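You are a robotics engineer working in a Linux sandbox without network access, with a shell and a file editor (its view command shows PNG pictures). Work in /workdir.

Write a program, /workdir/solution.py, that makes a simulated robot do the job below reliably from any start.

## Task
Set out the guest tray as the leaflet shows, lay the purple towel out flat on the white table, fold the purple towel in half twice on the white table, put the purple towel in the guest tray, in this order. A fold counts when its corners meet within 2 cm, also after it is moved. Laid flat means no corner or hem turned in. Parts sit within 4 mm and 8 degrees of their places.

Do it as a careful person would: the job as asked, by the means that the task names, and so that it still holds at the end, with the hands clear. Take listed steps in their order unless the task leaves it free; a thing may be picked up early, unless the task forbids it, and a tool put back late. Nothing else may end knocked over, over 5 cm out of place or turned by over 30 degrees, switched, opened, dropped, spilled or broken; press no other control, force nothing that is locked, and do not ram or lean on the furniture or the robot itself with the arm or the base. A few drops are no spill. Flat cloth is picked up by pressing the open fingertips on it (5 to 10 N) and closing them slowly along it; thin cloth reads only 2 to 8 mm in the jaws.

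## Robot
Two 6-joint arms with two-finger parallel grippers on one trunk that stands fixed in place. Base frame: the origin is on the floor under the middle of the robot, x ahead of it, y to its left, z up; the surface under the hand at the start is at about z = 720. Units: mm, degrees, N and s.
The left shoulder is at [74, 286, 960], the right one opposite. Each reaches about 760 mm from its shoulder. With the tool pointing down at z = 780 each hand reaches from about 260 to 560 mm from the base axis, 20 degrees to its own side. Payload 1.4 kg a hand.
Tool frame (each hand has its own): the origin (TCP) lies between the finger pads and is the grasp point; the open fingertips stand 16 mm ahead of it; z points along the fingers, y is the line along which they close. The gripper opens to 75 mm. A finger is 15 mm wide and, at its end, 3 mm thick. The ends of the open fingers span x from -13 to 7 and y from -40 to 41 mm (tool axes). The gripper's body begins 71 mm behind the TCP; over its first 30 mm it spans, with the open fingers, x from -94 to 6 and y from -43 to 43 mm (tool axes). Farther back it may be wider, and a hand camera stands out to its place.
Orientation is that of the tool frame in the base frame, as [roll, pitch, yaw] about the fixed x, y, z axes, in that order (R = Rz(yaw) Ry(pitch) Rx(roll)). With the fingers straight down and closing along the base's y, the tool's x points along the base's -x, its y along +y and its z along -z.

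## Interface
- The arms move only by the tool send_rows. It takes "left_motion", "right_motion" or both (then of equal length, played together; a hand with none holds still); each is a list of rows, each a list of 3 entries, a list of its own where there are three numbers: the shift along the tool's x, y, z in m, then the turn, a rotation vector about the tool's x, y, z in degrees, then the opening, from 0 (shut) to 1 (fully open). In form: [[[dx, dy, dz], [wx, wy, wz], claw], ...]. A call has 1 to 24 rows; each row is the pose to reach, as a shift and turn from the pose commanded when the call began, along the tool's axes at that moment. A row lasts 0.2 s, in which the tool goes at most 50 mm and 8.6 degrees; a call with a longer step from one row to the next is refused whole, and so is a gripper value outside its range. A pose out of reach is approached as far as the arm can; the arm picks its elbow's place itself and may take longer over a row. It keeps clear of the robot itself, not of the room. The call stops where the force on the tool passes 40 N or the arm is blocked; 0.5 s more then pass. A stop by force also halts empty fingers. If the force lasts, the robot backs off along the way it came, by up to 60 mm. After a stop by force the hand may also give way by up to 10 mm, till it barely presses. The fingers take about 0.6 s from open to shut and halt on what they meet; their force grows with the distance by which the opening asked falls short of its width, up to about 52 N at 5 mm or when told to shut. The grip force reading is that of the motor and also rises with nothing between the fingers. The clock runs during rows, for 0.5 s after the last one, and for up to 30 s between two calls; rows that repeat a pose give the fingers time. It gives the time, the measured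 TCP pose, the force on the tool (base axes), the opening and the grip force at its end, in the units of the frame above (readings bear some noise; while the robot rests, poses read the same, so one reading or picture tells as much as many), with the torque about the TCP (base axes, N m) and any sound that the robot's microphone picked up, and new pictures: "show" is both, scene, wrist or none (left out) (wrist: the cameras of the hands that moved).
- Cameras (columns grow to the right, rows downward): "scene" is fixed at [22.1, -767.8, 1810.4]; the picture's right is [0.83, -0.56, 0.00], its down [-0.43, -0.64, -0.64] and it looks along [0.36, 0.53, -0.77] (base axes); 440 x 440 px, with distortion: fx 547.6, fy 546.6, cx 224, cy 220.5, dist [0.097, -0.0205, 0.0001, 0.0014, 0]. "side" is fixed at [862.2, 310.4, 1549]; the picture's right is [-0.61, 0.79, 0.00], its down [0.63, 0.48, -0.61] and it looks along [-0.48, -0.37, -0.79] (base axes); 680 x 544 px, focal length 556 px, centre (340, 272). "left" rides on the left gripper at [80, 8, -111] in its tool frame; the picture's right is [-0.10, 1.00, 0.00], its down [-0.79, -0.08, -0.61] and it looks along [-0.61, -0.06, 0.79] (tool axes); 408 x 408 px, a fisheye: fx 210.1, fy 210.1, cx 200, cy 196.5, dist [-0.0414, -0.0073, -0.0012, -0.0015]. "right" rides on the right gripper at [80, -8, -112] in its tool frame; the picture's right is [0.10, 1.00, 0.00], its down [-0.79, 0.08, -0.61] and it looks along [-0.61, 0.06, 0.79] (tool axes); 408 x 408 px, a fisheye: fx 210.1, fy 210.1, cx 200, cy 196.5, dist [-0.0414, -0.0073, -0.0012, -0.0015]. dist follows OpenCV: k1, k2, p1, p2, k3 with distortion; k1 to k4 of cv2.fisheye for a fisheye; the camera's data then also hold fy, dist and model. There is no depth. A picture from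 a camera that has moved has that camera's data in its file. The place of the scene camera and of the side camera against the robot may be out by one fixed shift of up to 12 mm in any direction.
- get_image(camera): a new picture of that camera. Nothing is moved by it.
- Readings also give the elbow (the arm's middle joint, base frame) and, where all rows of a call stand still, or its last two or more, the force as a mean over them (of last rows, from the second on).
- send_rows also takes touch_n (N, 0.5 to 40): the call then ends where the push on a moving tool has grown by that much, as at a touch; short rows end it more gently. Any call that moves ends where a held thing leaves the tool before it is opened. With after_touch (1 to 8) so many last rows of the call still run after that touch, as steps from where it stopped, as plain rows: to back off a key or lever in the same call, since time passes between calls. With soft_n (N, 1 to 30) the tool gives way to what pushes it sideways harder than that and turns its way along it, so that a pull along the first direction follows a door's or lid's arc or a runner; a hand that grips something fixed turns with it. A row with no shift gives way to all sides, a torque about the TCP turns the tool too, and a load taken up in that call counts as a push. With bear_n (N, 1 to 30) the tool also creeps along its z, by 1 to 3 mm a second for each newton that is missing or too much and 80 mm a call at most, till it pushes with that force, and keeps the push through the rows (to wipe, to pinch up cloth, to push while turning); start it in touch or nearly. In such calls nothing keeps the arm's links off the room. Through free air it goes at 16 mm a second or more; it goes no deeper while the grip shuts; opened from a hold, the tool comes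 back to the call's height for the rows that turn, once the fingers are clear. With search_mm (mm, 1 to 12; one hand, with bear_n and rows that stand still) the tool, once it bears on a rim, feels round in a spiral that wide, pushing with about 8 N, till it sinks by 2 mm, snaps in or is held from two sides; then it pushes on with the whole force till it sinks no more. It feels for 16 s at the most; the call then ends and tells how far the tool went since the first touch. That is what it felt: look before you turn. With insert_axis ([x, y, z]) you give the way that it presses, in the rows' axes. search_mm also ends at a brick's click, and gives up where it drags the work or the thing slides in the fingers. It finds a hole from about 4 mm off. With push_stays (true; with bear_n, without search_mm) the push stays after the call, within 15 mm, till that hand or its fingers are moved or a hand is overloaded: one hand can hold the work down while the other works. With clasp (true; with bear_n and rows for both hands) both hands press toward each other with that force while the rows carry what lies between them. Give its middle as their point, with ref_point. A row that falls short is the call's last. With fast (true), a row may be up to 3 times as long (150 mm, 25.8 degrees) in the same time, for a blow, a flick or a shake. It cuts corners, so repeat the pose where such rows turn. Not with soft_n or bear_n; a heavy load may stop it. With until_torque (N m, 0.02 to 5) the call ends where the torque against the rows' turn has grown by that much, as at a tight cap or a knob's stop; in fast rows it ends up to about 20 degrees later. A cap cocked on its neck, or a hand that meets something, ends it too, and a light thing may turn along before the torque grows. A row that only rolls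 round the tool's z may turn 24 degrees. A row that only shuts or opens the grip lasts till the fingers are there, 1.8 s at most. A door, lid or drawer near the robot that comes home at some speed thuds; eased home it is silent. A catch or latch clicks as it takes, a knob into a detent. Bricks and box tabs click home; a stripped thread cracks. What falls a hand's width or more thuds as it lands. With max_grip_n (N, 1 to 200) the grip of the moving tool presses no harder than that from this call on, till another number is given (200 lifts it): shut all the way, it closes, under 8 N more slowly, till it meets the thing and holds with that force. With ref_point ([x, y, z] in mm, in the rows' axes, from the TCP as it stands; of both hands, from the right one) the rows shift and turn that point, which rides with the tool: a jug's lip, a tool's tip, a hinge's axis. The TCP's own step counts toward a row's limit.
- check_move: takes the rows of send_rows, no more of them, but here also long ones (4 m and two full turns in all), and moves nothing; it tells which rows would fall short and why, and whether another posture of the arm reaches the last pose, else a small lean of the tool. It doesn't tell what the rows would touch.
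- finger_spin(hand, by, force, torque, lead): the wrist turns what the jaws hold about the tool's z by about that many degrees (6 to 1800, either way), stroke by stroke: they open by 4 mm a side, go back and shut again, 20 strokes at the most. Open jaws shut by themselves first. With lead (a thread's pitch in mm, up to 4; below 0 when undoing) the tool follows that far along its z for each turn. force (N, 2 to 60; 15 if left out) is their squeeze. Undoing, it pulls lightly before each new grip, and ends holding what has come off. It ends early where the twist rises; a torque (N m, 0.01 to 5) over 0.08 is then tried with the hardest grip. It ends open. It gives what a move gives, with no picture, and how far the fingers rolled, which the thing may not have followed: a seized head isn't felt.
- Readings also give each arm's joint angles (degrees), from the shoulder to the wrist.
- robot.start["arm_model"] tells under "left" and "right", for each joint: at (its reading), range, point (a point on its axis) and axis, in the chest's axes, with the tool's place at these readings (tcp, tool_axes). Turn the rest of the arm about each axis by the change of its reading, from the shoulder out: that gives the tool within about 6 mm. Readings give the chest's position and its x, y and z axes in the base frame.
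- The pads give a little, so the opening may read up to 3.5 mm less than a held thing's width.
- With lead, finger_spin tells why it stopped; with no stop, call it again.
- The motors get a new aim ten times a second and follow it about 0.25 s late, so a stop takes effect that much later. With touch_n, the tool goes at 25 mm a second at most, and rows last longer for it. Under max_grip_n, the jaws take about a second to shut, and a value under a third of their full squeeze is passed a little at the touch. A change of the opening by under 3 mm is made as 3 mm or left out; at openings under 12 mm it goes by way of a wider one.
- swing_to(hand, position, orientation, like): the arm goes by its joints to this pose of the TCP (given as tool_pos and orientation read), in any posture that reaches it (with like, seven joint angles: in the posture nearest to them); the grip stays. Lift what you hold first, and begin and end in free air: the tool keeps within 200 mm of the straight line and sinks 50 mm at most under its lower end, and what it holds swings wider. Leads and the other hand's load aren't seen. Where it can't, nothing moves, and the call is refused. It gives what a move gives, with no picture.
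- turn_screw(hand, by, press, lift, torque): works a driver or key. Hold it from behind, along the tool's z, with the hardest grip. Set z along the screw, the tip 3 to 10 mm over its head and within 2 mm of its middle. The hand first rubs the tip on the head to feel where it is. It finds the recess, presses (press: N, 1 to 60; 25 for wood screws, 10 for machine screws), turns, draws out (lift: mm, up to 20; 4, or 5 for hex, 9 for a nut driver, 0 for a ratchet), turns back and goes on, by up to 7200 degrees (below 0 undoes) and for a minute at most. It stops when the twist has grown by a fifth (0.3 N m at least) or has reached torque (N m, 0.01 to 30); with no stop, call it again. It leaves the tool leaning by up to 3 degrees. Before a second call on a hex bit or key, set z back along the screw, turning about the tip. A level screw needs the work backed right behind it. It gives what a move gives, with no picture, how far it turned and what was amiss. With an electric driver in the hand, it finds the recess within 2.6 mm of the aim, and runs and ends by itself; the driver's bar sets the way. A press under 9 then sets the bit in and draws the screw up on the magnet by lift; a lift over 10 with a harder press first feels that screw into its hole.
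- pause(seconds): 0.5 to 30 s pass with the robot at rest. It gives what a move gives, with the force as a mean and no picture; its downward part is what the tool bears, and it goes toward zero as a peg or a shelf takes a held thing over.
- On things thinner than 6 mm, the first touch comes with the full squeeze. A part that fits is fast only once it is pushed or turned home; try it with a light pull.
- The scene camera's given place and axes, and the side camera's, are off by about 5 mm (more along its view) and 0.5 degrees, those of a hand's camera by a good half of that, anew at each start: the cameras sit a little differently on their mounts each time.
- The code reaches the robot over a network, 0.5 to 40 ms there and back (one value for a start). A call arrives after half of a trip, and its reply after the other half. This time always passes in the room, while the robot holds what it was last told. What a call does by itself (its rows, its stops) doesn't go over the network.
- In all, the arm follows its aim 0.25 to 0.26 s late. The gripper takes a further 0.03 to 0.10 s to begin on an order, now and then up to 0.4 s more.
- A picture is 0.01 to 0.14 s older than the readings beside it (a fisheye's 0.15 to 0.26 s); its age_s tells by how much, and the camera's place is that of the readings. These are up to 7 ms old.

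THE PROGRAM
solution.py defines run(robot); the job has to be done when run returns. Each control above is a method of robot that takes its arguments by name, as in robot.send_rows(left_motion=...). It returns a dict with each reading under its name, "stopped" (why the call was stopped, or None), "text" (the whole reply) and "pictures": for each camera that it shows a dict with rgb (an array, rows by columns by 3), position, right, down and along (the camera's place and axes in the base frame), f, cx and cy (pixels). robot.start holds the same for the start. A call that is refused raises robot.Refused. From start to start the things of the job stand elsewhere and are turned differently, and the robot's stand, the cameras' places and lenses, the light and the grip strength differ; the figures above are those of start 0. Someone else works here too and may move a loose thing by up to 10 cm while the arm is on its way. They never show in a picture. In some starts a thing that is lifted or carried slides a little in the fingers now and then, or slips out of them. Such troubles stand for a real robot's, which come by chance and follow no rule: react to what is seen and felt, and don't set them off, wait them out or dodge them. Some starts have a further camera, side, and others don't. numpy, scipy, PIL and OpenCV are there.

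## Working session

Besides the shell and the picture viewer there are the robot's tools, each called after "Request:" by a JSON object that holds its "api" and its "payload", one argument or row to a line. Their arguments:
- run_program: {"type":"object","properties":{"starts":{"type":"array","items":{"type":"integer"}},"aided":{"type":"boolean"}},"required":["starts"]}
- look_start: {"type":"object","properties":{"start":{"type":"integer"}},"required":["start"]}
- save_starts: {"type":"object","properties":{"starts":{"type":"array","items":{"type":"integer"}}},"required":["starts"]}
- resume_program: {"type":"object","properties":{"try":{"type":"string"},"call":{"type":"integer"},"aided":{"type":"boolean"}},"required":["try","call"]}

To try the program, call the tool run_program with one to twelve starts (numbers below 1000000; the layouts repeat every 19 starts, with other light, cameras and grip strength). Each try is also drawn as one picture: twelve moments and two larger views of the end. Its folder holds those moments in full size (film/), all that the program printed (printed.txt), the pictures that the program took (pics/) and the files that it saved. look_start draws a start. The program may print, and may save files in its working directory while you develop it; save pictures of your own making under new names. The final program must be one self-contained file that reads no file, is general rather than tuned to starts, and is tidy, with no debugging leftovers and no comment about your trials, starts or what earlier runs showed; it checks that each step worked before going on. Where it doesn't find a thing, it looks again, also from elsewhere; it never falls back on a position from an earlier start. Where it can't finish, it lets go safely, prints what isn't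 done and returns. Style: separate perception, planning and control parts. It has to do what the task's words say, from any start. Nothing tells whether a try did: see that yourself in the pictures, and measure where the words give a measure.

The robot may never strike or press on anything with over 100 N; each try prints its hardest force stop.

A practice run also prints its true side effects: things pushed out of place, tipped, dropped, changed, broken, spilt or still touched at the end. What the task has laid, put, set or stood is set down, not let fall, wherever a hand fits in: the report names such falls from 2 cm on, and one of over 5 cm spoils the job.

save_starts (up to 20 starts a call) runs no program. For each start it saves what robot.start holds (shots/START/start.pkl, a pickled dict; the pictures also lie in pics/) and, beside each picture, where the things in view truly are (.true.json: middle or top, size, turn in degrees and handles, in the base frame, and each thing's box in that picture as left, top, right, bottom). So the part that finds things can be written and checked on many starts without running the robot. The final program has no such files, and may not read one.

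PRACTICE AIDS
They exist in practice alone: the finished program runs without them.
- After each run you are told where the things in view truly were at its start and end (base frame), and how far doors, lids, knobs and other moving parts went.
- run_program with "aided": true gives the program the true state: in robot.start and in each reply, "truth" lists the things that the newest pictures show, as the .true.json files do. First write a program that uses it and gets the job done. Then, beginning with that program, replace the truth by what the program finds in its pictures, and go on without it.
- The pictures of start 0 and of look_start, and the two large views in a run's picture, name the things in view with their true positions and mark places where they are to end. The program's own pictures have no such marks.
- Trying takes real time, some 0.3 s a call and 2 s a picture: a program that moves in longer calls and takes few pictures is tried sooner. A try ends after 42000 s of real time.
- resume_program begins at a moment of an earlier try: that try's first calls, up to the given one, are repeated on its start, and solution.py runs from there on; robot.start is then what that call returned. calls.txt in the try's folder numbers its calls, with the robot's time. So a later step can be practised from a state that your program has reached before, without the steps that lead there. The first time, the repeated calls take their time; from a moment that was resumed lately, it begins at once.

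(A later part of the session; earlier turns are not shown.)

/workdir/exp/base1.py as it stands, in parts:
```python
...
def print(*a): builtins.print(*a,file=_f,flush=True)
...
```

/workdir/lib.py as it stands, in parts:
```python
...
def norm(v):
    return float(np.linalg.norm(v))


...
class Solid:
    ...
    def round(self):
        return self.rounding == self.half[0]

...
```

Request:
{"api": "run_program", "payload": {
  "starts": [171,172,173,174,175,176,177,178,179,180,181,182],
  "aided": true
}}

```text
start 171: the program ran to its end; ended at 680 s after 400 calls; force stops 0; side effects: none; picture: runs/045_start171/film.png
truly, at the start (base frame, mm): small shampoo bottle middle [465.0, -385.0, 770.0], turned -83.0 degrees; small conditioner bottle middle [530.0, -315.0, 770.0], turned -84.0 degrees; small body wash bottle middle [530.0, -385.0, 770.0], turned -97.0 degrees; small lotion bottle middle [465.0, -315.0, 770.0], turned -97.0 degrees; china soap dish middle [375.0, -323.0, 736.0], turned -88.0 degrees; guest soap middle [290.0, -395.0, 739.0], turned -92.0 degrees; cotton pad jar middle [387.0, -403.0, 756.0], turned -90.0 degrees; wooden jar lid middle [278.0, -320.0, 737.0], turned -88.0 degrees; purple towel middle [584.0, 277.0, 733.0], its own corners [[713.0, 147.0, 727.0], [669.0, 414.0, 723.0], [427.0, 391.0, 725.0], [495.0, 143.0, 723.0]], 53% lying open; white table top [615.0, -260.0, 720.0], turned -90.0 degrees; guest tray top [405.0, -55.0, 734.0], turned -90.0 degrees; bamboo guest tray middle [405.0, -112.0, 741.0], turned -90.0 degrees; green work board middle [395.0, -190.0, 724.0], turned -90.0 degrees
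truly, at the end (base frame, mm): small shampoo bottle middle [501.0, -173.0, 776.0], turned -51.0 degrees; small conditioner bottle middle [436.0, -173.0, 776.0], turned -108.0 degrees; small body wash bottle middle [372.0, -173.0, 776.0], turned -4.0 degrees; small lotion bottle middle [308.0, -174.0, 776.0], turned -99.0 degrees; china soap dish middle [341.0, -227.0, 742.0], turned -90.0 degrees; guest soap middle [338.0, -225.0, 750.0], turned -91.0 degrees; cotton pad jar middle [468.0, -226.0, 762.0], turned -149.0 degrees; wooden jar lid middle [467.0, -226.0, 792.0], turned -167.0 degrees; purple towel middle [378.0, 197.0, 734.0], its own corners [[453.0, 284.0, 735.0], [449.0, 284.0, 723.0], [448.0, 281.0, 729.0], [457.0, 277.0, 731.0]], 25% lying open; white table top [615.0, -260.0, 720.0], turned -90.0 degrees; guest tray top [405.0, -55.0, 734.0], turned -90.0 degrees; bamboo guest tray middle [405.0, -112.0, 741.0], turned -90.0 degrees; green work board middle [395.0, -190.0, 724.0], turned -90.0 degrees
Stopped at putting the towel in the tray: the towel's edge isn't in the fingers. Not done: putting the towel in the tray, checking the tray.

start 172: the program ran to its end; ended at 754 s after 433 calls; force stops 0; side effects: none; picture: runs/045_start172/film.png
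truly, at the start (base frame, mm): small shampoo bottle middle [420.0, -409.0, 770.0], turned 45.0 degrees; small conditioner bottle middle [495.0, -301.0, 770.0], turned 177.0 degrees; small body wash bottle middle [480.0, -385.0, 770.0], turned -97.0 degrees; small lotion bottle middle [396.0, -299.0, 770.0], turned -4.0 degrees; china soap dish middle [325.0, -323.0, 736.0], turned -88.0 degrees; guest soap middle [240.0, -395.0, 739.0], turned -92.0 degrees; cotton pad jar middle [337.0, -403.0, 756.0], turned -90.0 degrees; wooden jar lid middle [228.0, -320.0, 737.0], turned -88.0 degrees; purple towel middle [547.0, 276.0, 733.0], its own corners [[581.0, 96.0, 727.0], [695.0, 342.0, 723.0], [482.0, 459.0, 725.0], [399.0, 215.0, 723.0]], 54% lying open; white table top [565.0, -260.0, 720.0], turned -90.0 degrees; guest tray top [355.0, -55.0, 734.0], turned -90.0 degrees; bamboo guest tray middle [355.0, -112.0, 741.0], turned -90.0 degrees; green work board middle [345.0, -190.0, 724.0], turned -90.0 degrees
truly, at the end (base frame, mm): small shampoo bottle middle [450.0, -173.0, 776.0], turned 163.0 degrees; small conditioner bottle middle [387.0, -173.0, 776.0], turned 96.0 degrees; small body wash bottle middle [323.0, -173.0, 776.0], turned 56.0 degrees; small lotion bottle middle [259.0, -174.0, 776.0], turned 56.0 degrees; china soap dish middle [291.0, -225.0, 742.0], turned -90.0 degrees; guest soap middle [290.0, -223.0, 750.0], turned -90.0 degrees; cotton pad jar middle [419.0, -225.0, 762.0], turned -142.0 degrees; wooden jar lid middle [419.0, -226.0, 792.0], turned -74.0 degrees; purple towel middle [359.0, -44.0, 748.0], its own corners [[445.0, 25.0, 754.0], [447.0, 23.0, 737.0], [433.0, 32.0, 740.0], [445.0, 18.0, 747.0]], 24% lying open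; white table top [565.0, -260.0, 720.0], turned -90.0 degrees; guest tray top [355.0, -55.0, 734.0], turned -90.0 degrees; green work board middle [345.0, -190.0, 724.0], turned -90.0 degrees; bamboo guest tray middle [355.0, -112.0, 741.0], turned -90.0 degrees; guest tray leaflet middle [648.0, -135.0, 853.0], turned -89.0 degrees
Trying again: a move of the right hand ended early (something is in its way).
The tray is set out, and the towel lies folded in it.

start 173: the program ran to its end; ended at 680 s after 395 calls; force stops 0; side effects: none; picture: runs/045_start173/film.png
truly, at the start (base frame, mm): small shampoo bottle middle [415.0, -435.0, 770.0], turned -83.0 degrees; small conditioner bottle middle [488.0, -356.0, 770.0], turned -94.0 degrees; small body wash bottle middle [480.0, -435.0, 770.0], turned -97.0 degrees; small lotion bottle middle [415.0, -365.0, 770.0], turned -97.0 degrees; china soap dish middle [325.0, -373.0, 736.0], turned -88.0 degrees; guest soap middle [240.0, -445.0, 739.0], turned -92.0 degrees; cotton pad jar middle [354.0, -460.0, 756.0], turned -68.0 degrees; wooden jar lid middle [228.0, -370.0, 737.0], turned -88.0 degrees; purple towel middle [569.0, 234.0, 733.0], its own corners [[618.0, 57.0, 727.0], [711.0, 312.0, 723.0], [489.0, 411.0, 725.0], [426.0, 160.0, 723.0]], 54% lying open; white table top [565.0, -310.0, 720.0], turned -90.0 degrees; guest tray top [355.0, -105.0, 734.0], turned -90.0 degrees; bamboo guest tray middle [355.0, -162.0, 741.0], turned -90.0 degrees; green work board middle [345.0, -240.0, 724.0], turned -90.0 degrees
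truly, at the end (base frame, mm): small shampoo bottle middle [450.0, -223.0, 776.0], turned 6.0 degrees; small conditioner bottle middle [386.0, -223.0, 776.0], turned -167.0 degrees; small body wash bottle middle [322.0, -224.0, 776.0], turned -40.0 degrees; small lotion bottle middle [258.0, -223.0, 776.0], turned -91.0 degrees; china soap dish middle [292.0, -275.0, 742.0], turned -90.0 degrees; guest soap middle [290.0, -273.0, 750.0], turned -90.0 degrees; cotton pad jar middle [418.0, -275.0, 762.0], turned -117.0 degrees; wooden jar lid middle [418.0, -275.0, 792.0], turned -96.0 degrees; purple towel middle [338.0, 141.0, 733.0], its own corners [[439.0, 192.0, 738.0], [446.0, 185.0, 723.0], [440.0, 177.0, 728.0], [443.0, 193.0, 731.0]], 26% lying open; white table top [565.0, -310.0, 720.0], turned -90.0 degrees; guest tray top [355.0, -105.0, 734.0], turned -90.0 degrees; bamboo guest tray middle [355.0, -162.0, 741.0], turned -90.0 degrees; green work board middle [345.0, -240.0, 724.0], turned -90.0 degrees
Stopped at putting the towel in the tray: the towel's edge isn't in the fingers. Not done: putting the towel in the tray, checking the tray.

start 174: the program ran to its end; ended at 680 s after 390 calls; force stops 0; side effects: none; picture: runs/045_start174/film.png
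truly, at the start (base frame, mm): small shampoo bottle middle [415.0, -535.0, 770.0], turned -83.0 degrees; small conditioner bottle middle [472.0, -473.0, 770.0], turned -117.0 degrees; small body wash bottle middle [494.0, -548.0, 770.0], turned 58.0 degrees; small lotion bottle middle [415.0, -465.0, 770.0], turned -97.0 degrees; china soap dish middle [325.0, -473.0, 736.0], turned -88.0 degrees; guest soap middle [240.0, -545.0, 739.0], turned -92.0 degrees; cotton pad jar middle [308.0, -548.0, 756.0], turned 90.0 degrees; wooden jar lid middle [228.0, -470.0, 737.0], turned -88.0 degrees; purple towel middle [564.0, 101.0, 733.0], its own corners [[630.0, -70.0, 727.0], [697.0, 193.0, 723.0], [466.0, 270.0, 725.0], [429.0, 14.0, 723.0]], 54% lying open; white table top [565.0, -410.0, 720.0], turned -90.0 degrees; guest tray top [355.0, -205.0, 734.0], turned -90.0 degrees; green work board middle [345.0, -340.0, 724.0], turned -90.0 degrees; bamboo guest tray middle [355.0, -262.0, 741.0], turned -90.0 degrees; guest tray leaflet middle [680.0, -424.0, 853.0], turned -94.0 degrees
truly, at the end (base frame, mm): small shampoo bottle middle [451.0, -322.0, 776.0], turned -86.0 degrees; small conditioner bottle middle [387.0, -323.0, 776.0], turned -118.0 degrees; small body wash bottle middle [322.0, -323.0, 776.0], turned -29.0 degrees; small lotion bottle middle [259.0, -323.0, 776.0], turned -79.0 degrees; china soap dish middle [290.0, -376.0, 742.0], turned -90.0 degrees; guest soap middle [288.0, -373.0, 750.0], turned -90.0 degrees; cotton pad jar middle [418.0, -375.0, 762.0], turned 63.0 degrees; wooden jar lid middle [418.0, -375.0, 792.0], turned 168.0 degrees; purple towel middle [357.0, -191.0, 747.0], its own corners [[456.0, -126.0, 744.0],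 [448.0, -132.0, 737.0], [436.0, -133.0, 742.0], [451.0, -123.0, 740.0]], 26% lying open; white table top [565.0, -410.0, 720.0], turned -90.0 degrees; guest tray top [355.0, -205.0, 734.0], turned -90.0 degrees; green work board middle [345.0, -340.0, 724.0], turned -90.0 degrees; bamboo guest tray middle [355.0, -262.0, 741.0], turned -90.0 degrees; guest tray leaflet middle [680.0, -424.0, 853.0], turned -94.0 degrees
The tray is set out, and the towel lies folded in it.

start 175: the program ran to its end; ended at 731 s after 418 calls; force stops 0; side effects: none; picture: runs/045_start175/film.png
truly, at the start (base frame, mm): small shampoo bottle middle [416.0, -413.0, 770.0], turned -79.0 degrees; small conditioner bottle middle [493.0, -369.0, 770.0], turned -118.0 degrees; small body wash bottle middle [480.0, -435.0, 770.0], turned -97.0 degrees; small lotion bottle middle [415.0, -365.0, 770.0], turned -97.0 degrees; china soap dish middle [325.0, -373.0, 736.0], turned -88.0 degrees; guest soap middle [240.0, -445.0, 739.0], turned -92.0 degrees; cotton pad jar middle [337.0, -453.0, 756.0], turned -90.0 degrees; wooden jar lid middle [228.0, -370.0, 737.0], turned -88.0 degrees; purple towel middle [539.0, 226.0, 733.0], its own corners [[567.0, 45.0, 727.0], [689.0, 288.0, 723.0], [479.0, 412.0, 725.0], [389.0, 170.0, 723.0]], 54% lying open; white table top [565.0, -310.0, 720.0], turned -90.0 degrees; guest tray top [355.0, -105.0, 734.0], turned -90.0 degrees; bamboo guest tray middle [355.0, -162.0, 741.0], turned -90.0 degrees; green work board middle [345.0, -240.0, 724.0], turned -90.0 degrees
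truly, at the end (base frame, mm): small shampoo bottle middle [450.0, -222.0, 776.0], turned -76.0 degrees; small conditioner bottle middle [387.0, -223.0, 776.0], turned 164.0 degrees; small body wash bottle middle [322.0, -223.0, 776.0], turned -1.0 degrees; small lotion bottle middle [258.0, -223.0, 776.0], turned -96.0 degrees; china soap dish middle [292.0, -275.0, 742.0], turned -90.0 degrees; guest soap middle [290.0, -275.0, 750.0], turned -91.0 degrees; cotton pad jar middle [419.0, -275.0, 762.0], turned -141.0 degrees; wooden jar lid middle [420.0, -275.0, 792.0], turned 142.0 degrees; purple towel middle [349.0, -95.0, 749.0], its own corners [[434.0, -24.0, 747.0], [430.0, -28.0, 737.0], [423.0, -24.0, 742.0], [438.0, -33.0, 747.0]], 24% lying open; white table top [565.0, -310.0, 720.0], turned -90.0 degrees; guest tray top [355.0, -105.0, 734.0], turned -90.0 degrees; green work board middle [345.0, -240.0, 724.0], turned -90.0 degrees; bamboo guest tray middle [355.0, -162.0, 741.0], turned -90.0 degrees; guest tray leaflet middle [692.0, -209.0, 853.0], turned -85.0 degrees
The tray is set out, and the towel lies folded in it.

start 176: the program ran to its end; ended at 792 s after 445 calls; force stops 1, the hardest at 40 N; side effects: none; picture: runs/045_start176/film.png
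truly, at the start (base frame, mm): small shampoo bottle middle [412.0, -472.0, 770.0], turned -106.0 degrees; small conditioner bottle middle [480.0, -415.0, 770.0], turned -84.0 degrees; small body wash bottle middle [480.0, -485.0, 770.0], turned -97.0 degrees; small lotion bottle middle [415.0, -415.0, 770.0], turned -97.0 degrees; china soap dish middle [325.0, -423.0, 736.0], turned -88.0 degrees; guest soap middle [240.0, -495.0, 739.0], turned -92.0 degrees; cotton pad jar middle [337.0, -503.0, 756.0], turned -90.0 degrees; wooden jar lid middle [228.0, -420.0, 737.0], turned -88.0 degrees; purple towel middle [529.0, 171.0, 733.0], its own corners [[549.0, -11.0, 727.0], [681.0, 226.0, 723.0], [477.0, 358.0, 725.0], [376.0, 121.0, 723.0]], 54% lying open; white table top [565.0, -360.0, 720.0], turned -90.0 degrees; guest tray top [355.0, -155.0, 734.0], turned -90.0 degrees; bamboo guest tray middle [355.0, -212.0, 741.0], turned -90.0 degrees; green work board middle [345.0, -290.0, 724.0], turned -90.0 degrees
truly, at the end (base frame, mm): small shampoo bottle middle [450.0, -272.0, 776.0], turned -57.0 degrees; small conditioner bottle middle [387.0, -273.0, 776.0], turned -141.0 degrees; small body wash bottle middle [322.0, -273.0, 776.0], turned 30.0 degrees; small lotion bottle middle [258.0, -273.0, 776.0], turned -67.0 degrees; china soap dish middle [292.0, -325.0, 742.0], turned -90.0 degrees; guest soap middle [290.0, -324.0, 750.0], turned 90.0 degrees; cotton pad jar middle [418.0, -325.0, 762.0], turned -126.0 degrees; wooden jar lid middle [418.0, -325.0, 792.0], turned -109.0 degrees; purple towel middle [358.0, -143.0, 749.0], its own corners [[447.0, -75.0, 746.0], [439.0, -75.0, 737.0], [383.0, -85.0, 751.0], [441.0, -77.0, 742.0]],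 24% lying open; white table top [565.0, -360.0, 720.0], turned -90.0 degrees; guest tray top [355.0, -155.0, 734.0], turned -90.0 degrees; green work board middle [345.0, -290.0, 724.0], turned -90.0 degrees; bamboo guest tray middle [355.0, -212.0, 741.0], turned -90.0 degrees; guest tray leaflet middle [673.0, -268.0, 853.0], turned -99.0 degrees
Trying again: the soap dish doesn't sit in its place.
Trying again: the soap dish doesn't sit in its place.
The tray is set out, and the towel lies folded in it.

start 177: the program ran to its end; ended at 802 s after 456 calls; force stops 1, the hardest at 40 N; side effects: none; picture: runs/045_start177/film.png
truly, at the start (base frame, mm): small shampoo bottle middle [419.0, -410.0, 770.0], turned 89.0 degrees; small conditioner bottle middle [480.0, -365.0, 770.0], turned -84.0 degrees; small body wash bottle middle [480.0, -435.0, 770.0], turned -97.0 degrees; small lotion bottle middle [415.0, -365.0, 770.0], turned -97.0 degrees; china soap dish middle [325.0, -373.0, 736.0], turned -88.0 degrees; guest soap middle [240.0, -445.0, 739.0], turned -92.0 degrees; cotton pad jar middle [352.0, -469.0, 756.0], turned -22.0 degrees; wooden jar lid middle [228.0, -370.0, 737.0], turned -88.0 degrees; purple towel middle [524.0, 222.0, 733.0], its own corners [[579.0, 47.0, 727.0], [663.0, 305.0, 723.0], [438.0, 396.0, 725.0], [384.0, 144.0, 723.0]], 54% lying open; white table top [565.0, -310.0, 720.0], turned -90.0 degrees; guest tray top [355.0, -105.0, 734.0], turned -90.0 degrees; bamboo guest tray middle [355.0, -162.0, 741.0], turned -90.0 degrees; green work board middle [345.0, -240.0, 724.0], turned -90.0 degrees
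truly, at the end (base frame, mm): small shampoo bottle middle [450.0, -223.0, 776.0], turned -101.0 degrees; small conditioner bottle middle [386.0, -223.0, 776.0], turned -61.0 degrees; small body wash bottle middle [323.0, -224.0, 776.0], turned 7.0 degrees; small lotion bottle middle [258.0, -223.0, 776.0], turned -83.0 degrees; china soap dish middle [292.0, -276.0, 742.0], turned -90.0 degrees; guest soap middle [289.0, -274.0, 750.0], turned -90.0 degrees; cotton pad jar middle [419.0, -276.0, 762.0], turned -80.0 degrees; wooden jar lid middle [419.0, -276.0, 792.0], turned 140.0 degrees; purple towel middle [335.0, 145.0, 733.0], its own corners [[446.0, 185.0, 730.0], [443.0, 194.0, 723.0], [439.0, 192.0, 729.0], [435.0, 169.0, 734.0]], 27% lying open; white table top [565.0, -310.0, 720.0], turned -90.0 degrees; guest tray top [355.0, -105.0, 734.0], turned -90.0 degrees; bamboo guest tray middle [355.0, -162.0, 741.0], turned -90.0 degrees; green work board middle [345.0, -240.0, 724.0], turned -90.0 degrees
Trying again: the jar isn't where it was.
Stopped at putting the towel in the tray: the towel's edge isn't in the fingers. Not done: putting the towel in the tray, checking the tray.

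start 178: the program ran to its end; ended at 784 s after 454 calls; force stops 0; side effects: none; picture: runs/045_start178/film.png
truly, at the start (base frame, mm): small shampoo bottle middle [402.0, -365.0, 770.0], turned -173.0 degrees; small conditioner bottle middle [480.0, -265.0, 770.0], turned -84.0 degrees; small body wash bottle middle [480.0, -335.0, 770.0], turned -97.0 degrees; small lotion bottle middle [415.0, -265.0, 770.0], turned -97.0 degrees; china soap dish middle [325.0, -273.0, 736.0], turned -88.0 degrees; guest soap middle [240.0, -345.0, 739.0], turned -92.0 degrees; cotton pad jar middle [337.0, -353.0, 756.0], turned -90.0 degrees; wooden jar lid middle [228.0, -270.0, 737.0], turned -88.0 degrees; purple towel middle [464.0, 329.0, 733.0], its own corners [[498.0, 149.0, 727.0], [612.0, 396.0, 723.0], [398.0, 512.0, 725.0], [316.0, 268.0, 723.0]], 54% lying open; white table top [565.0, -210.0, 720.0], turned -90.0 degrees; guest tray top [355.0, -5.0, 734.0], turned -90.0 degrees; bamboo guest tray middle [355.0, -62.0, 741.0], turned -90.0 degrees; green work board middle [345.0, -140.0, 724.0], turned -90.0 degrees
truly, at the end (base frame, mm): small shampoo bottle middle [451.0, -122.0, 776.0], turned -113.0 degrees; small conditioner bottle middle [387.0, -123.0, 776.0], turned -41.0 degrees; small body wash bottle middle [323.0, -123.0, 776.0], turned 64.0 degrees; small lotion bottle middle [259.0, -122.0, 776.0], turned -13.0 degrees; china soap dish middle [292.0, -177.0, 742.0], turned 90.0 degrees; guest soap middle [289.0, -174.0, 750.0], turned -90.0 degrees; cotton pad jar middle [419.0, -176.0, 762.0], turned -148.0 degrees; wooden jar lid middle [419.0, -176.0, 792.0], turned 147.0 degrees; purple towel middle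 [375.0, 234.0, 734.0], its own corners [[446.0, 324.0, 738.0], [448.0, 317.0, 723.0], [435.0, 324.0, 728.0], [445.0, 316.0, 734.0]], 26% lying open; white table top [565.0, -210.0, 720.0], turned -90.0 degrees; guest tray top [355.0, -5.0, 734.0], turned -90.0 degrees; bamboo guest tray middle [355.0, -62.0, 741.0], turned -90.0 degrees; green work board middle [345.0, -140.0, 724.0], turned -90.0 degrees
Trying again: a move of the right hand ended early (something is in its way).
Stopped at putting the towel in the tray: the towel's edge isn't in the fingers. Not done: putting the towel in the tray, checking the tray.

start 179: the program ran to its end; ended at 680 s after 405 calls; force stops 0; side effects: none; picture: runs/045_start179/film.png
truly, at the start (base frame, mm): small shampoo bottle middle [415.0, -435.0, 770.0], turned -83.0 degrees; small conditioner bottle middle [480.0, -365.0, 770.0], turned -84.0 degrees; small body wash bottle middle [480.0, -435.0, 770.0], turned -97.0 degrees; small lotion bottle middle [415.0, -365.0, 770.0], turned -97.0 degrees; china soap dish middle [325.0, -373.0, 736.0], turned -88.0 degrees; guest soap middle [266.0, -464.0, 739.0], turned 86.0 degrees; cotton pad jar middle [337.0, -453.0, 756.0], turned -90.0 degrees; wooden jar lid middle [228.0, -370.0, 737.0], turned -88.0 degrees; purple towel middle [510.0, 218.0, 733.0], its own corners [[566.0, 43.0, 727.0], [649.0, 301.0, 723.0], [423.0, 392.0, 725.0], [370.0, 139.0, 723.0]], 54% lying open; white table top [565.0, -310.0, 720.0], turned -90.0 degrees; guest tray top [355.0, -105.0, 734.0], turned -90.0 degrees; bamboo guest tray middle [355.0, -162.0, 741.0], turned -90.0 degrees; green work board middle [345.0, -240.0, 724.0], turned -90.0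 degrees
truly, at the end (base frame, mm): small shampoo bottle middle [451.0, -223.0, 776.0], turned 50.0 degrees; small conditioner bottle middle [386.0, -223.0, 776.0], turned -94.0 degrees; small body wash bottle middle [323.0, -224.0, 776.0], turned -34.0 degrees; small lotion bottle middle [258.0, -223.0, 776.0], turned -82.0 degrees; china soap dish middle [292.0, -275.0, 742.0], turned -90.0 degrees; guest soap middle [290.0, -273.0, 750.0], turned 90.0 degrees; cotton pad jar middle [419.0, -275.0, 762.0], turned -127.0 degrees; wooden jar lid middle [419.0, -275.0, 792.0], turned 144.0 degrees; purple towel middle [348.0, 129.0, 734.0], its own corners [[455.0, 180.0, 735.0], [452.0, 178.0, 723.0], [444.0, 179.0, 728.0], [457.0, 179.0, 727.0]], 26% lying open; white table top [565.0, -310.0, 720.0], turned -90.0 degrees; guest tray top [355.0, -105.0, 734.0], turned -90.0 degrees; bamboo guest tray middle [355.0, -162.0, 741.0], turned -90.0 degrees; green work board middle [345.0, -240.0, 724.0], turned -90.0 degrees
Stopped at putting the towel in the tray: the towel's edge isn't in the fingers. Not done: putting the towel in the tray, checking the tray.

start 180: the program ran to its end; ended at 802 s after 462 calls; force stops 0; side effects: none; picture: runs/045_start180/film.png
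truly, at the start (base frame, mm): small shampoo bottle middle [515.0, -335.0, 770.0], turned -83.0 degrees; small conditioner bottle middle [580.0, -265.0, 770.0], turned -84.0 degrees; small body wash bottle middle [580.0, -335.0, 770.0], turned -97.0 degrees; small lotion bottle middle [515.0, -265.0, 770.0], turned -97.0 degrees; china soap dish middle [425.0, -273.0, 736.0], turned -88.0 degrees; guest soap middle [367.0, -366.0, 739.0], turned 102.0 degrees; cotton pad jar middle [437.0, -353.0, 756.0], turned -90.0 degrees; wooden jar lid middle [328.0, -270.0, 737.0], turned -88.0 degrees; purple towel middle [586.0, 359.0, 733.0], its own corners [[662.0, 192.0, 727.0], [714.0, 458.0, 723.0], [479.0, 522.0, 725.0], [456.0, 265.0, 723.0]], 54% lying open; white table top [665.0, -210.0, 720.0], turned -90.0 degrees; guest tray top [455.0, -5.0, 734.0], turned -90.0 degrees; bamboo guest tray middle [455.0, -62.0, 741.0], turned -90.0 degrees; green work board middle [445.0, -140.0, 724.0], turned -90.0 degrees
truly, at the end (base frame, mm): small shampoo bottle middle [551.0, -123.0, 776.0], turned -34.0 degrees; small conditioner bottle middle [487.0, -123.0, 776.0], turned 4.0 degrees; small body wash bottle middle [423.0, -124.0, 776.0], turned -21.0 degrees; small lotion bottle middle [359.0, -122.0, 776.0], turned -78.0 degrees; china soap dish middle [390.0, -176.0, 742.0], turned 90.0 degrees; guest soap middle [390.0, -175.0, 750.0], turned 90.0 degrees; cotton pad jar middle [520.0, -175.0, 762.0], turned 178.0 degrees; wooden jar lid middle [520.0, -176.0, 792.0], turned 169.0 degrees; purple towel middle [402.0, 236.0, 733.0], its own corners [[490.0, 317.0, 739.0], [481.0, 314.0, 723.0], [484.0, 309.0, 728.0], [485.0, 318.0, 735.0]], 25% lying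 open; white table top [665.0, -210.0, 720.0], turned -90.0 degrees; guest tray top [455.0, -5.0, 734.0], turned -90.0 degrees; bamboo guest tray middle [455.0, -62.0, 741.0], turned -90.0 degrees; green work board middle [445.0, -140.0, 724.0], turned -90.0 degrees
Trying again: a move of the right hand ended early (something is in its way).
Trying again: the soap isn't where it was.
Stopped at putting the towel in the tray: the towel's edge isn't in the fingers. Not done: putting the towel in the tray, checking the tray.

start 181: the program ran to its end; ended at 487 s after 271 calls; force stops 0; side effects: gt towel is still touched; picture: runs/045_start181/film.png
truly, at the start (base frame, mm): small shampoo bottle middle [421.0, -505.0, 770.0], turned -33.0 degrees; small conditioner bottle middle [480.0, -415.0, 770.0], turned -84.0 degrees; small body wash bottle middle [480.0, -485.0, 770.0], turned -97.0 degrees; small lotion bottle middle [415.0, -415.0, 770.0], turned -97.0 degrees; china soap dish middle [325.0, -423.0, 736.0], turned -88.0 degrees; guest soap middle [240.0, -495.0, 739.0], turned -92.0 degrees; cotton pad jar middle [337.0, -503.0, 756.0], turned -90.0 degrees; wooden jar lid middle [228.0, -420.0, 737.0], turned -88.0 degrees; purple towel middle [490.0, 188.0, 733.0], its own corners [[517.0, 7.0, 727.0], [640.0, 249.0, 723.0], [431.0, 374.0, 725.0], [340.0, 132.0, 723.0]], 54% lying open; white table top [565.0, -360.0, 720.0], turned -90.0 degrees; guest tray top [355.0, -155.0, 734.0], turned -90.0 degrees; bamboo guest tray middle [355.0, -212.0, 741.0], turned -90.0 degrees; green work board middle [345.0, -290.0, 724.0], turned -90.0 degrees
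truly, at the end (base frame, mm): small shampoo bottle middle [451.0, -272.0, 776.0], turned -1.0 degrees; small conditioner bottle middle [386.0, -273.0, 776.0], turned -52.0 degrees; small body wash bottle middle [323.0, -274.0, 776.0], turned -71.0 degrees; small lotion bottle middle [258.0, -273.0, 776.0], turned -83.0 degrees; china soap dish middle [291.0, -326.0, 742.0], turned -90.0 degrees; guest soap middle [290.0, -327.0, 750.0], turned 89.0 degrees; cotton pad jar middle [418.0, -325.0, 762.0], turned -129.0 degrees; wooden jar lid middle [418.0, -325.0, 792.0], turned 147.0 degrees; purple towel middle [300.0, 133.0, 720.0], its own corners [[482.0, -20.0, 727.0], [521.0, 241.0, 723.0], [126.0, 283.0, 701.0], [144.0, 10.0, 674.0]], 90% lying open; white table top [565.0, -360.0, 720.0], turned -90.0 degrees; guest tray top [355.0, -155.0, 734.0], turned -90.0 degrees; bamboo guest tray middle [355.0, -212.0, 741.0], turned -90.0 degrees; green work board middle [345.0, -290.0, 724.0], turned -90.0 degrees; guest tray leaflet middle [639.0, -300.0, 853.0], turned -88.0 degrees
Stopped at laying the towel flat: a move ended early (left hand out of reach, approached as far as the arm can). Not done: laying the towel flat, folding the towel twice, putting the towel in the tray, checking the tray.

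start 182: the program ran to its end; ended at 712 s after 421 calls; force stops 0; side effects: none; picture: runs/045_start182/film.png
truly, at the start (base frame, mm): small shampoo bottle middle [427.0, -461.0, 770.0], turned 150.0 degrees; small conditioner bottle middle [480.0, -365.0, 770.0], turned -84.0 degrees; small body wash bottle middle [403.0, -410.0, 770.0], turned -3.0 degrees; small lotion bottle middle [415.0, -365.0, 770.0], turned -97.0 degrees; china soap dish middle [325.0, -373.0, 736.0], turned -88.0 degrees; guest soap middle [240.0, -445.0, 739.0], turned -92.0 degrees; cotton pad jar middle [337.0, -453.0, 756.0], turned -90.0 degrees; wooden jar lid middle [228.0, -370.0, 737.0], turned -88.0 degrees; purple towel middle [565.0, 237.0, 733.0], its own corners [[585.0, 55.0, 727.0], [717.0, 292.0, 723.0], [513.0, 424.0, 725.0], [412.0, 187.0, 723.0]], 54% lying open; white table top [565.0, -310.0, 720.0], turned -90.0 degrees; guest tray top [355.0, -105.0, 734.0], turned -90.0 degrees; bamboo guest tray middle [355.0, -162.0, 741.0], turned -90.0 degrees; green work board middle [345.0, -240.0, 724.0], turned -90.0 degrees; guest tray leaflet middle [652.0, -405.0, 853.0], turned -95.0 degrees
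truly, at the end (base frame, mm): small shampoo bottle middle [451.0, -223.0, 776.0], turned -89.0 degrees; small conditioner bottle middle [387.0, -224.0, 776.0], turned -69.0 degrees; small body wash bottle middle [322.0, -223.0, 776.0], turned 61.0 degrees; small lotion bottle middle [259.0, -224.0, 776.0], turned -6.0 degrees; china soap dish middle [291.0, -275.0, 742.0], turned -91.0 degrees; guest soap middle [289.0, -274.0, 750.0], turned -90.0 degrees; cotton pad jar middle [419.0, -276.0, 762.0], turned -140.0 degrees; wooden jar lid middle [419.0, -276.0, 792.0], turned 143.0 degrees; purple towel middle [371.0, 138.0, 733.0], its own corners [[455.0, 222.0, 739.0], [448.0, 215.0, 723.0], [445.0, 215.0, 728.0], [455.0, 223.0, 733.0]], 26% lying open; white table top [565.0, -310.0, 720.0], turned -90.0 degrees; guest tray top [355.0, -105.0, 734.0], turned -90.0 degrees; bamboo guest tray middle [355.0, -162.0, 741.0], turned -90.0 degrees; green work board middle [345.0, -240.0, 724.0], turned -90.0 degrees
Stopped at putting the towel in the tray: the towel's edge isn't in the fingers. Not done: putting the towel in the tray, checking the tray.
```

```bash
cd /workdir && for s in 171 173 177 178 179 180 182 172 174 175 176; do echo "== $s"; awk '/TOWEL STACKED/{p=1} p' runs/045_start$s/out.txt | grep -E "pinched" | sed -E 's/^#[0-9]+ t=[0-9]+ w=[0-9]+ //' | cut -c1-120; done
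```

```text
== 171
pinched [302,211,735] [-2,-3,11] 9.9 | [429,234,730] [2,1,10] 8.5 |
pinched [436,234,730] [2,1,8] 9.5 |
pinched [438,236,730] [2,1,10] 7.5 |
pinched [440,237,730] [3,2,9] 7.5 |
pinched [438,237,730] [3,1,9] 7.5 |
== 173
pinched [430,116,732] [0,-3,11] 8.7 | [294,136,728] [-1,1,13] 11.4 |
pinched [427,114,735] [1,-2,11] 8.3 |
pinched [431,113,732] [3,0,9] 8.2 |
pinched [431,114,733] [2,0,9] 8.8 |
pinched [429,112,735] [3,0,8] 8.7 |
== 177
pinched [417,161,735] [2,0,12] 9.3 | [292,196,731] [-2,0,11] 10.9 |
pinched [417,160,735] [2,0,10] 8.6 |
pinched [422,153,735] [3,0,11] 7.8 |
pinched [422,155,733] [2,0,11] 9.8 |
pinched [422,155,735] [2,0,11] 7.7 |
== 178
pinched [306,228,731] [-2,-4,11] 11.2 | [430,253,728] [1,0,9] 8.0 |
pinched [433,255,729] [3,2,11] 8.4 |
pinched [432,255,729] [3,2,8] 8.4 |
pinched [438,257,730] [2,2,10] 8.0 |
pinched [438,256,728] [3,0,8] 6.8 |
== 179
pinched [415,119,732] [2,-1,12] 9.4 | [285,138,729] [-4,1,17] 10.8 |
pinched [417,117,731] [2,-1,11] 9.0 |
pinched [420,118,731] [3,0,9] 10.1 |
pinched [419,116,734] [1,-2,9] 9.0 |
pinched [421,117,733] [3,-1,11] 8.6 |
== 180
pinched [328,245,735] [-2,-3,11] 8.5 | [460,267,729] [3,1,11] 8.9 |
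pinched [462,268,731] [3,2,11] 9.0 |
pinched [467,268,731] [4,2,8] 8.7 |
pinched [469,268,732] [4,1,9] 8.5 |
pinched [463,270,734] [4,2,10] 7.3 |
== 182
pinched [301,178,734] [-2,-2,11] 12.2 | [432,199,731] [1,0,11] 8.3 |
pinched [432,201,729] [2,0,9] 9.0 |
pinched [434,202,729] [3,1,10] 9.0 |
pinched [435,203,728] [2,2,8] 9.0 |
pinched [437,202,729] [3,1,9] 8.0 |
== 172
pinched [429,141,730] [2,-2,12] 11.5 | [306,179,728] [-5,3,23] 9.0 |
== 174
pinched [416,84,733] [2,-1,12] 8.5 | [289,107,730] [-3,1,11] 11.5 |
pinched [416,84,732] [2,-1,10] 10.3 |
== 175
pinched [416,128,732] [1,-2,11] 9.0 | [289,168,730] [-2,2,16] 11.1 |
pinched [417,128,734] [2,0,10] 9.3 |
pinched [418,127,733] [3,-1,10] 10.2 |
pinched [419,128,733] [3,1,8] 9.9 |
pinched [420,126,732] [2,-1,12] 10.8 |
== 176
pinched [409,90,736] [3,1,10] 9.9 | [283,105,729] [-2,0,14] 11.0 |
```

```bash
cd /workdir && awk '/variant/{p=1} p' runs/045_start181/out.txt | cut -c1-260 | head -40; tail -n 3 runs/045_start17[2-6]/out.txt | cut -c1-200
```

```text
#249 t=448 w=2029 variant -11.3
#254 t=457 w=2072 survey [[508,57],[625,290],[426,408],[335,170]] [207,231] [254,261] TRUE [[504,45,727],[627,287,723],[418,412,725],[327,170,723]] 0.54
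#256 t=462 w=2119 touched [398,282,721] [-3,0,4] |
#257 t=464 w=2138 pressed [398,282,721] [-2,0,6] |
#258 t=466 w=2203 drawn [402,282] -21 | [250,169] 0 | [262,172,722] [1,3,5] z 720
#264 t=473 w=2257 survey [[516,55],[619,294],[246,312],[277,43]] [240,374] [271,260] TRUE [[512,42,726],[620,289,723],[240,310,725],[271,40,723]] 0.79
#266 t=480 w=2293 touched [283,102,724] [0,1,4] |
#267 t=480 w=2307 pressed [283,102,724] [0,1,7] |
#268 t=484 w=2370 drawn [283,101] -1 | [88,103] -1 | [112,90,771] [10,2,28] z 723
   #270 t=486.0  ["left hand out of reach, approached as far as the arm can:row 1 (row 1: the arm would meet the robot's body; short by 12.0 mm an"]
#270 t=486 w=2400 STOPPED laying the towel flat a move ended early (left hand out of reach,approached as far as the arm can)
   #271 t=487.0  ["left hand out of reach, approached as far as the arm can:row 1 (row 1: the arm would meet the robot's body; short by 20.0 mm an"]
#271 t=487 w=2417 DONE
==> runs/045_start172/out.txt <==
#432 t=752 w=4534   locate lid as_before 28 [430,-263,783]
#432 t=752 w=4534   seat lid [14,-2,-4] 7.7 0
#433 t=754 w=4542 DONE

==> runs/045_start173/out.txt <==
#390 t=674 w=4776 spread [426,109,736] [-5,-1,4] |
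#392 t=676 w=4819 STOPPED putting the towel in the tray the towel's edge isn't in the fingers
#395 t=680 w=4878 DONE

==> runs/045_start174/out.txt <==
#389 t=677 w=4307   locate lid as_before 30 [411,-366,783]
#389 t=677 w=4307   seat lid [2,-3,-3] 6.3 1
#390 t=680 w=4318 DONE

==> runs/045_start175/out.txt <==
#417 t=728 w=5067   locate lid as_before 26 [421,-276,781]
#417 t=728 w=5067   seat lid [37,-2,-26] 4.8 0
#418 t=731 w=5072 DONE

==> runs/045_start176/out.txt <==
#444 t=790 w=4838   locate lid as_before 21 [423,-401,783]
#444 t=790 w=4838   seat lid [0,6,-10] 6.2 2
#445 t=792 w=4846 DONE
```

```bash
cd /workdir && cat > t45.py <<'E'
import sys,re,glob,numpy as np
def f(D): return str(np.round(D).astype(int).tolist()).replace(' ','').replace('],[','|').replace('[[','[').replace(']]',']')
rows=[];show=sys.argv[2].split(',') if len(sys.argv)>2 else ['FOLD2','STACKED','END']
for fn in glob.glob(f'runs/{sys.argv[1]}_start*/out.txt'):
    o=[fn.split('start')[1][:-8].rjust(3)];W=[]
    for l in open(fn):
        if 'CRASH' in l or 'STOPPED' in l: o.append(l[-40:].strip())
        if ' pinched ' in l: W.append('/'.join(re.findall(r'\] (\S+) \|',l)))
        m=re.search(r'TOWEL (\w+) (\[\[.*?\]\])',l)
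        if not m: continue
        C=np.array(eval(m[2]),float)
        if m[1]=='FOLD1':
            v=(C[1]-C[0])[:2];v/=np.linalg.norm(v);A=np.array([[v[1],-v[0],0],[v[0],v[1],0],[0,0,1]]).T
            o.append('w'+','.join(W)+' 1:'+f(np.array([C[2]-C[1],C[3]-C[0]])@A));W=[]
        elif m[1] in show:
            D=C[[1,2,3,0]]-C[1]
            D=D if m[1]!='FOLD2' else np.c_[-D[:,1],D[:,0],D[:,2]]
            H=np.linalg.norm(D[:,None,:2]-D[None,:,:2],axis=2)
            o.append(('w'+','.join(W)+' ')*bool(W)+m[1][0]+f(D[1:])+f'={H.max():.0f}');W=[]
    rows.append(' '.join(o))
print('(u hemward, v outward, z) bottom to top');print(*sorted(rows),sep='\n')
E
python t45.py 045 | cut -c1-260; grep -h "^frame" runs/045_start*/out.txt
```

```text
(u hemward, v outward, z) bottom to top
171 w3.7/3.1 1:[6,-9,5|9,34,10] w7.5/7.8 F[3,-1,6|5,-8,13|7,-9,18]=11 S[2,0,6|6,-5,13|9,-3,18]=9 y the towel's edge isn't in the fingers
172 w3.8/3.0 1:[-1,0,6|1,27,13] w6.9/9.3 F[-4,7,5|6,-16,12|5,-13,23]=25 S[-3,9,5|-1,-16,12|0,-13,22]=25 w11.5/9.0 E[-14,9,3|-2,-5,10|-2,2,17]=18
173 w4.2/8.7 1:[3,-12,5|1,29,12] w8.7/8.2 F[1,-7,5|-5,7,8|-1,-4,19]=15 S[0,-7,5|-3,9,8|-1,-4,17]=16 y the towel's edge isn't in the fingers
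174 w8.0/2.9 1:[-2,-8,6|6,34,14] w5.8/9.0 F[-2,-3,6|3,-17,25|5,-4,30]=17 S[-3,-2,5|3,0,11|6,-3,15]=9 w8.5/11.5,10.3 E[-12,-1,5|3,9,3|8,6,7]=21
175 w7.2/7.2 1:[1,-11,6|4,31,14] w8.7/10.5 F[-2,-5,6|1,-20,11|0,-13,15]=20 S[-4,-4,6|-1,-20,10|1,-11,15]=20 w9.0/11.1,9.3,10.2,9.9,10.8 E[-7,4,5|8,-5,10|4,4,10]=17
176 w5.8/3.8 1:[-35,-13,33|-12,29,21] w6.1/7.5,6.1 F[-51,0,21|2,-9,13|10,-22,13]=65 S[-52,9,17|-1,-7,10|5,-17,11]=63 w9.9/11.0 E[-56,-10,14|2,-2,5|8,0,9]=65
177 w8.3/2.9 1:[0,-8,6|8,38,13] w8.6/10.6 F[-2,-2,6|-1,-27,10|5,-12,15]=27 S[-4,-1,6|-5,-27,9|3,-11,14]=27 y the towel's edge isn't in the fingers
178 w6.2/5.6 1:[1,-5,6|-2,25,10] w8.4/8.6 F[-3,5,5|-2,-4,13|1,0,24]=9 S[-5,5,4|-2,-3,13|0,3,27]=9 y the towel's edge isn't in the fingers
179 w7.2/6.8 1:[1,-10,6|4,32,13] w6.8/8.3 F[-3,-1,5|4,6,10|8,-4,14]=11 S[-4,-1,5|3,6,10|7,-2,14]=11 y the towel's edge isn't in the fingers
180 w6.8/6.4 1:[2,-6,5|9,40,10] w7.7/8.6 F[1,-1,6|-2,10,12|5,-6,15]=17 S[0,-1,6|-5,9,13|4,0,17]=13 y the towel's edge isn't in the fingers
181 reach,approached as far as the arm can)
182 w8.3/3.2 1:[1,-9,6|0,31,12] w8.6/8.3 F[-2,-1,6|2,3,19|10,-8,17]=14 S[-4,-1,6|-3,5,17|6,1,17]=10 y the towel's edge isn't in the fingers
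frame [-9. 10.  0.] 0.0
frame [ 11. -38.   0.] 0.0
frame [ 11. -30.   0.] 0.0
frame [-7. 10.  0.] 0.0
frame [-1.  0.  0.] 0.0
frame [  5. -76.   0.] 0.0
frame [ 5. 18.  0.] 0.0
frame [ -7. -10.   0.] 0.0
frame [ -1. -18.   0.] 0.0
frame [-5. -4.  0.] 0.0
frame [-13.  38.   0.] 0.0
frame [-7. 30.  0.] 0.0
```

```bash
cd /workdir && for s in 171 172 173 174 175 176 177 178 179 180 181 182; do echo "$s $(grep -E 'load.*' runs/045_start$s/out.txt | tail -n 0) $(awk '/plan soap hand/{p=1} /plan jar/{p=0} p' runs/045_start$s/out.txt | grep -E ' (down|open|check) ' | sed -E 's/^#[0-9]+ t=[0-9]+ w=[0-9]+ //' | tr '\n' ';' | cut -c1-330)"; done; grep -h -B6 "TROUBLE" runs/045_start{172,178,180}/out.txt | cut -c1-170
```

```text
171  down 1.2 [-44,-8] [0,0,0];down -1.3 [-39,-12] [-1,0,4];open 75.1 | err [-1,-2,-1] seat [-3,1,0] tilt 0;check 64 64 | err [-1,-2,-1] seat [-3,1,0] tilt 0;
172  down 2.2 [-17,-8] [-1,0,0];down -0.5 [-4,9] [0,-1,5];open 74.6 | err [1,-2,-1] seat [-1,3,0] tilt 0;check 68 68 | err [1,-2,-1] seat [-1,3,0] tilt 0;
173  down 2.7 [-18,0] [0,0,0];down 0.9 [-8,3] [-1,-1,6];open 75.0 | err [0,-2,1] seat [-1,3,0] tilt 0;check 64 64 | err [0,-2,1] seat [-1,3,0] tilt 0;
174  down 2.4 [-30,5] [0,0,0];down -1.3 [-35,9] [-1,1,6];open 74.5 | err [0,-2,-1] seat [-3,3,0] tilt 0;check 38 38 | err [0,-2,-1] seat [-3,3,0] tilt 0;
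175  down 2.7 [-13,-3] [0,0,1];down -0.7 [-15,-1] [-1,0,5];open 74.4 | err [-1,-1,-1] seat [-1,1,0] tilt 0;check 67 67 | err [-1,-1,-1] seat [-1,1,0] tilt 0;
176  down 2.0 [-16,10] [-1,0,0];down -1.3 [-13,8] [0,0,2];open 74.5 | err [-1,-2,0] seat [-1,2,0] tilt 0;check 74 74 | err [-1,-2,0] seat [-1,2,0] tilt 0;
177  down 1.2 [-26,2] [1,-1,0];down -1.2 [-19,3] [-1,0,5];open 74.6 | err [0,-1,-1] seat [-2,2,0] tilt 0;check 62 64 | err [0,-1,-1] seat [-2,2,0] tilt 0;
178  down 2.1 [-14,-7] [0,1,0];down -0.6 [-18,-7] [-1,0,5];open 75.0 | err [0,-2,-1] seat [-2,2,0] tilt 0;check 65 65 | err [0,-2,-1] seat [-2,2,0] tilt 0;
179  down 2.0 [-25,0] [0,0,0];down -0.3 [-26,1] [-2,-2,6];open 74.9 | err [-1,-3,0] seat [-1,3,0] tilt 0;check 72 74 | err [-1,-3,0] seat [-1,3,0] tilt 0;
180  down 0.2 [-28,1] [0,0,0];down -3.2 [-18,4] [-1,0,3];open 75.0 | err [-1,-1,-3] seat [-1,1,0] tilt 0;check 68 68 | err [-1,-1,-3] seat [-1,1,0] tilt 0;
181  down 2.9 [-23,12] [-1,0,0];down 0.8 [-26,11] [-1,0,6];open 74.9 | err [-1,2,1] seat [-1,-1,0] tilt 0;check 66 69 | err [-1,2,1] seat [-1,-1,0] tilt 0;
182  down 3.1 [0,-4] [0,0,1];down -0.8 [-13,-3] [0,0,4];open 74.9 | err [1,-2,-1] seat [-2,2,0] tilt 0;check 66 66 | err [1,-2,-1] seat [-2,2,0] tilt 0;
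#223 t=412 w=1911   ease [6,6,3,-1,2,2]
#224 t=412 w=1914   load 62 71 [-1,0,213] bias [0,0,0] | err [0,-1,-1] seat [0,1,16] tilt 0
#225 t=415 w=1926   ease [-2,-3,5,0,-1,-3]
#226 t=416 w=1938 down 5.0 [-3,15] [-1,0,4]
#228 t=417 w=1948   load 66 72 [-2,-2,213] bias [0,0,0] | err [1,-2,0] seat [-6,2,8] tilt 1
#229 t=419 w=1959   ease [76,-8,89,0,-18,0]
#229 t=419 w=1959 TROUBLE a move of the right hand ended early (something is in its way)
--
#122 t=248 w=1055 plan soap dish hand 92 0 26.0 to [284,-186,734] 0 0
#124 t=253 w=1070   watch soap dish [-9,-3,0] | err [0,0,0] seat [34,-97,-6] tilt 0
#126 t=256 w=1078   watch soap dish [-6,-9,0] | err [-1,-1,0] seat [34,-97,-6] tilt 0
#129 t=261 w=1095 shut 3.6 [-4,6,12] | err [0,-1,0] seat [33,-97,-6] tilt 0
#133 t=267 w=1121   load 122 180 [3,-370,208] bias [-5,1,-1] | err [0,-1,1] seat [1,3,35] tilt 0
#134 t=269 w=1133   ease [49,-17,177,-5,-10,-4]
#134 t=269 w=1133 TROUBLE a move of the right hand ended early (something is in its way)
--
#125 t=246 w=1037 plan soap dish hand 92 0 26.0 to [386,-180,734] 0 0
#127 t=250 w=1049   watch soap dish [-11,-7,0] | err [-1,0,0] seat [34,-97,-6] tilt 0
#129 t=253 w=1059   watch soap dish [0,-7,0] | err [-1,-1,0] seat [34,-97,-6] tilt 0
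#134 t=260 w=1078 shut 3.5 [-1,-8,9] | err [-1,-1,0] seat [34,-97,-6] tilt 0
#138 t=265 w=1110   load 130 183 [-8,-371,206] bias [-2,-2,-2] | err [0,-1,1] seat [4,2,35] tilt 1
#139 t=267 w=1125   ease [70,13,172,5,-18,-2]
#139 t=267 w=1125 TROUBLE a move of the right hand ended early (something is in its way)
--
#191 t=380 w=1579   lost soap 46 95
#191 t=380 w=1580   watch soap [3,-20,0] | err [0,0,0] seat [-24,-190,-11] tilt 0
#192 t=380 w=1588 plan soap hand -79 24 69.0 to [386,-180,739] 0 0
#194 t=384 w=1596   lost soap 49 98
#194 t=384 w=1597   watch soap [6,1,0] | err [1,0,0] seat [-24,-190,-11] tilt 0
#196 t=386 w=1608   lost soap 51 123
#196 t=386 w=1609 TROUBLE the soap isn't where it was
```

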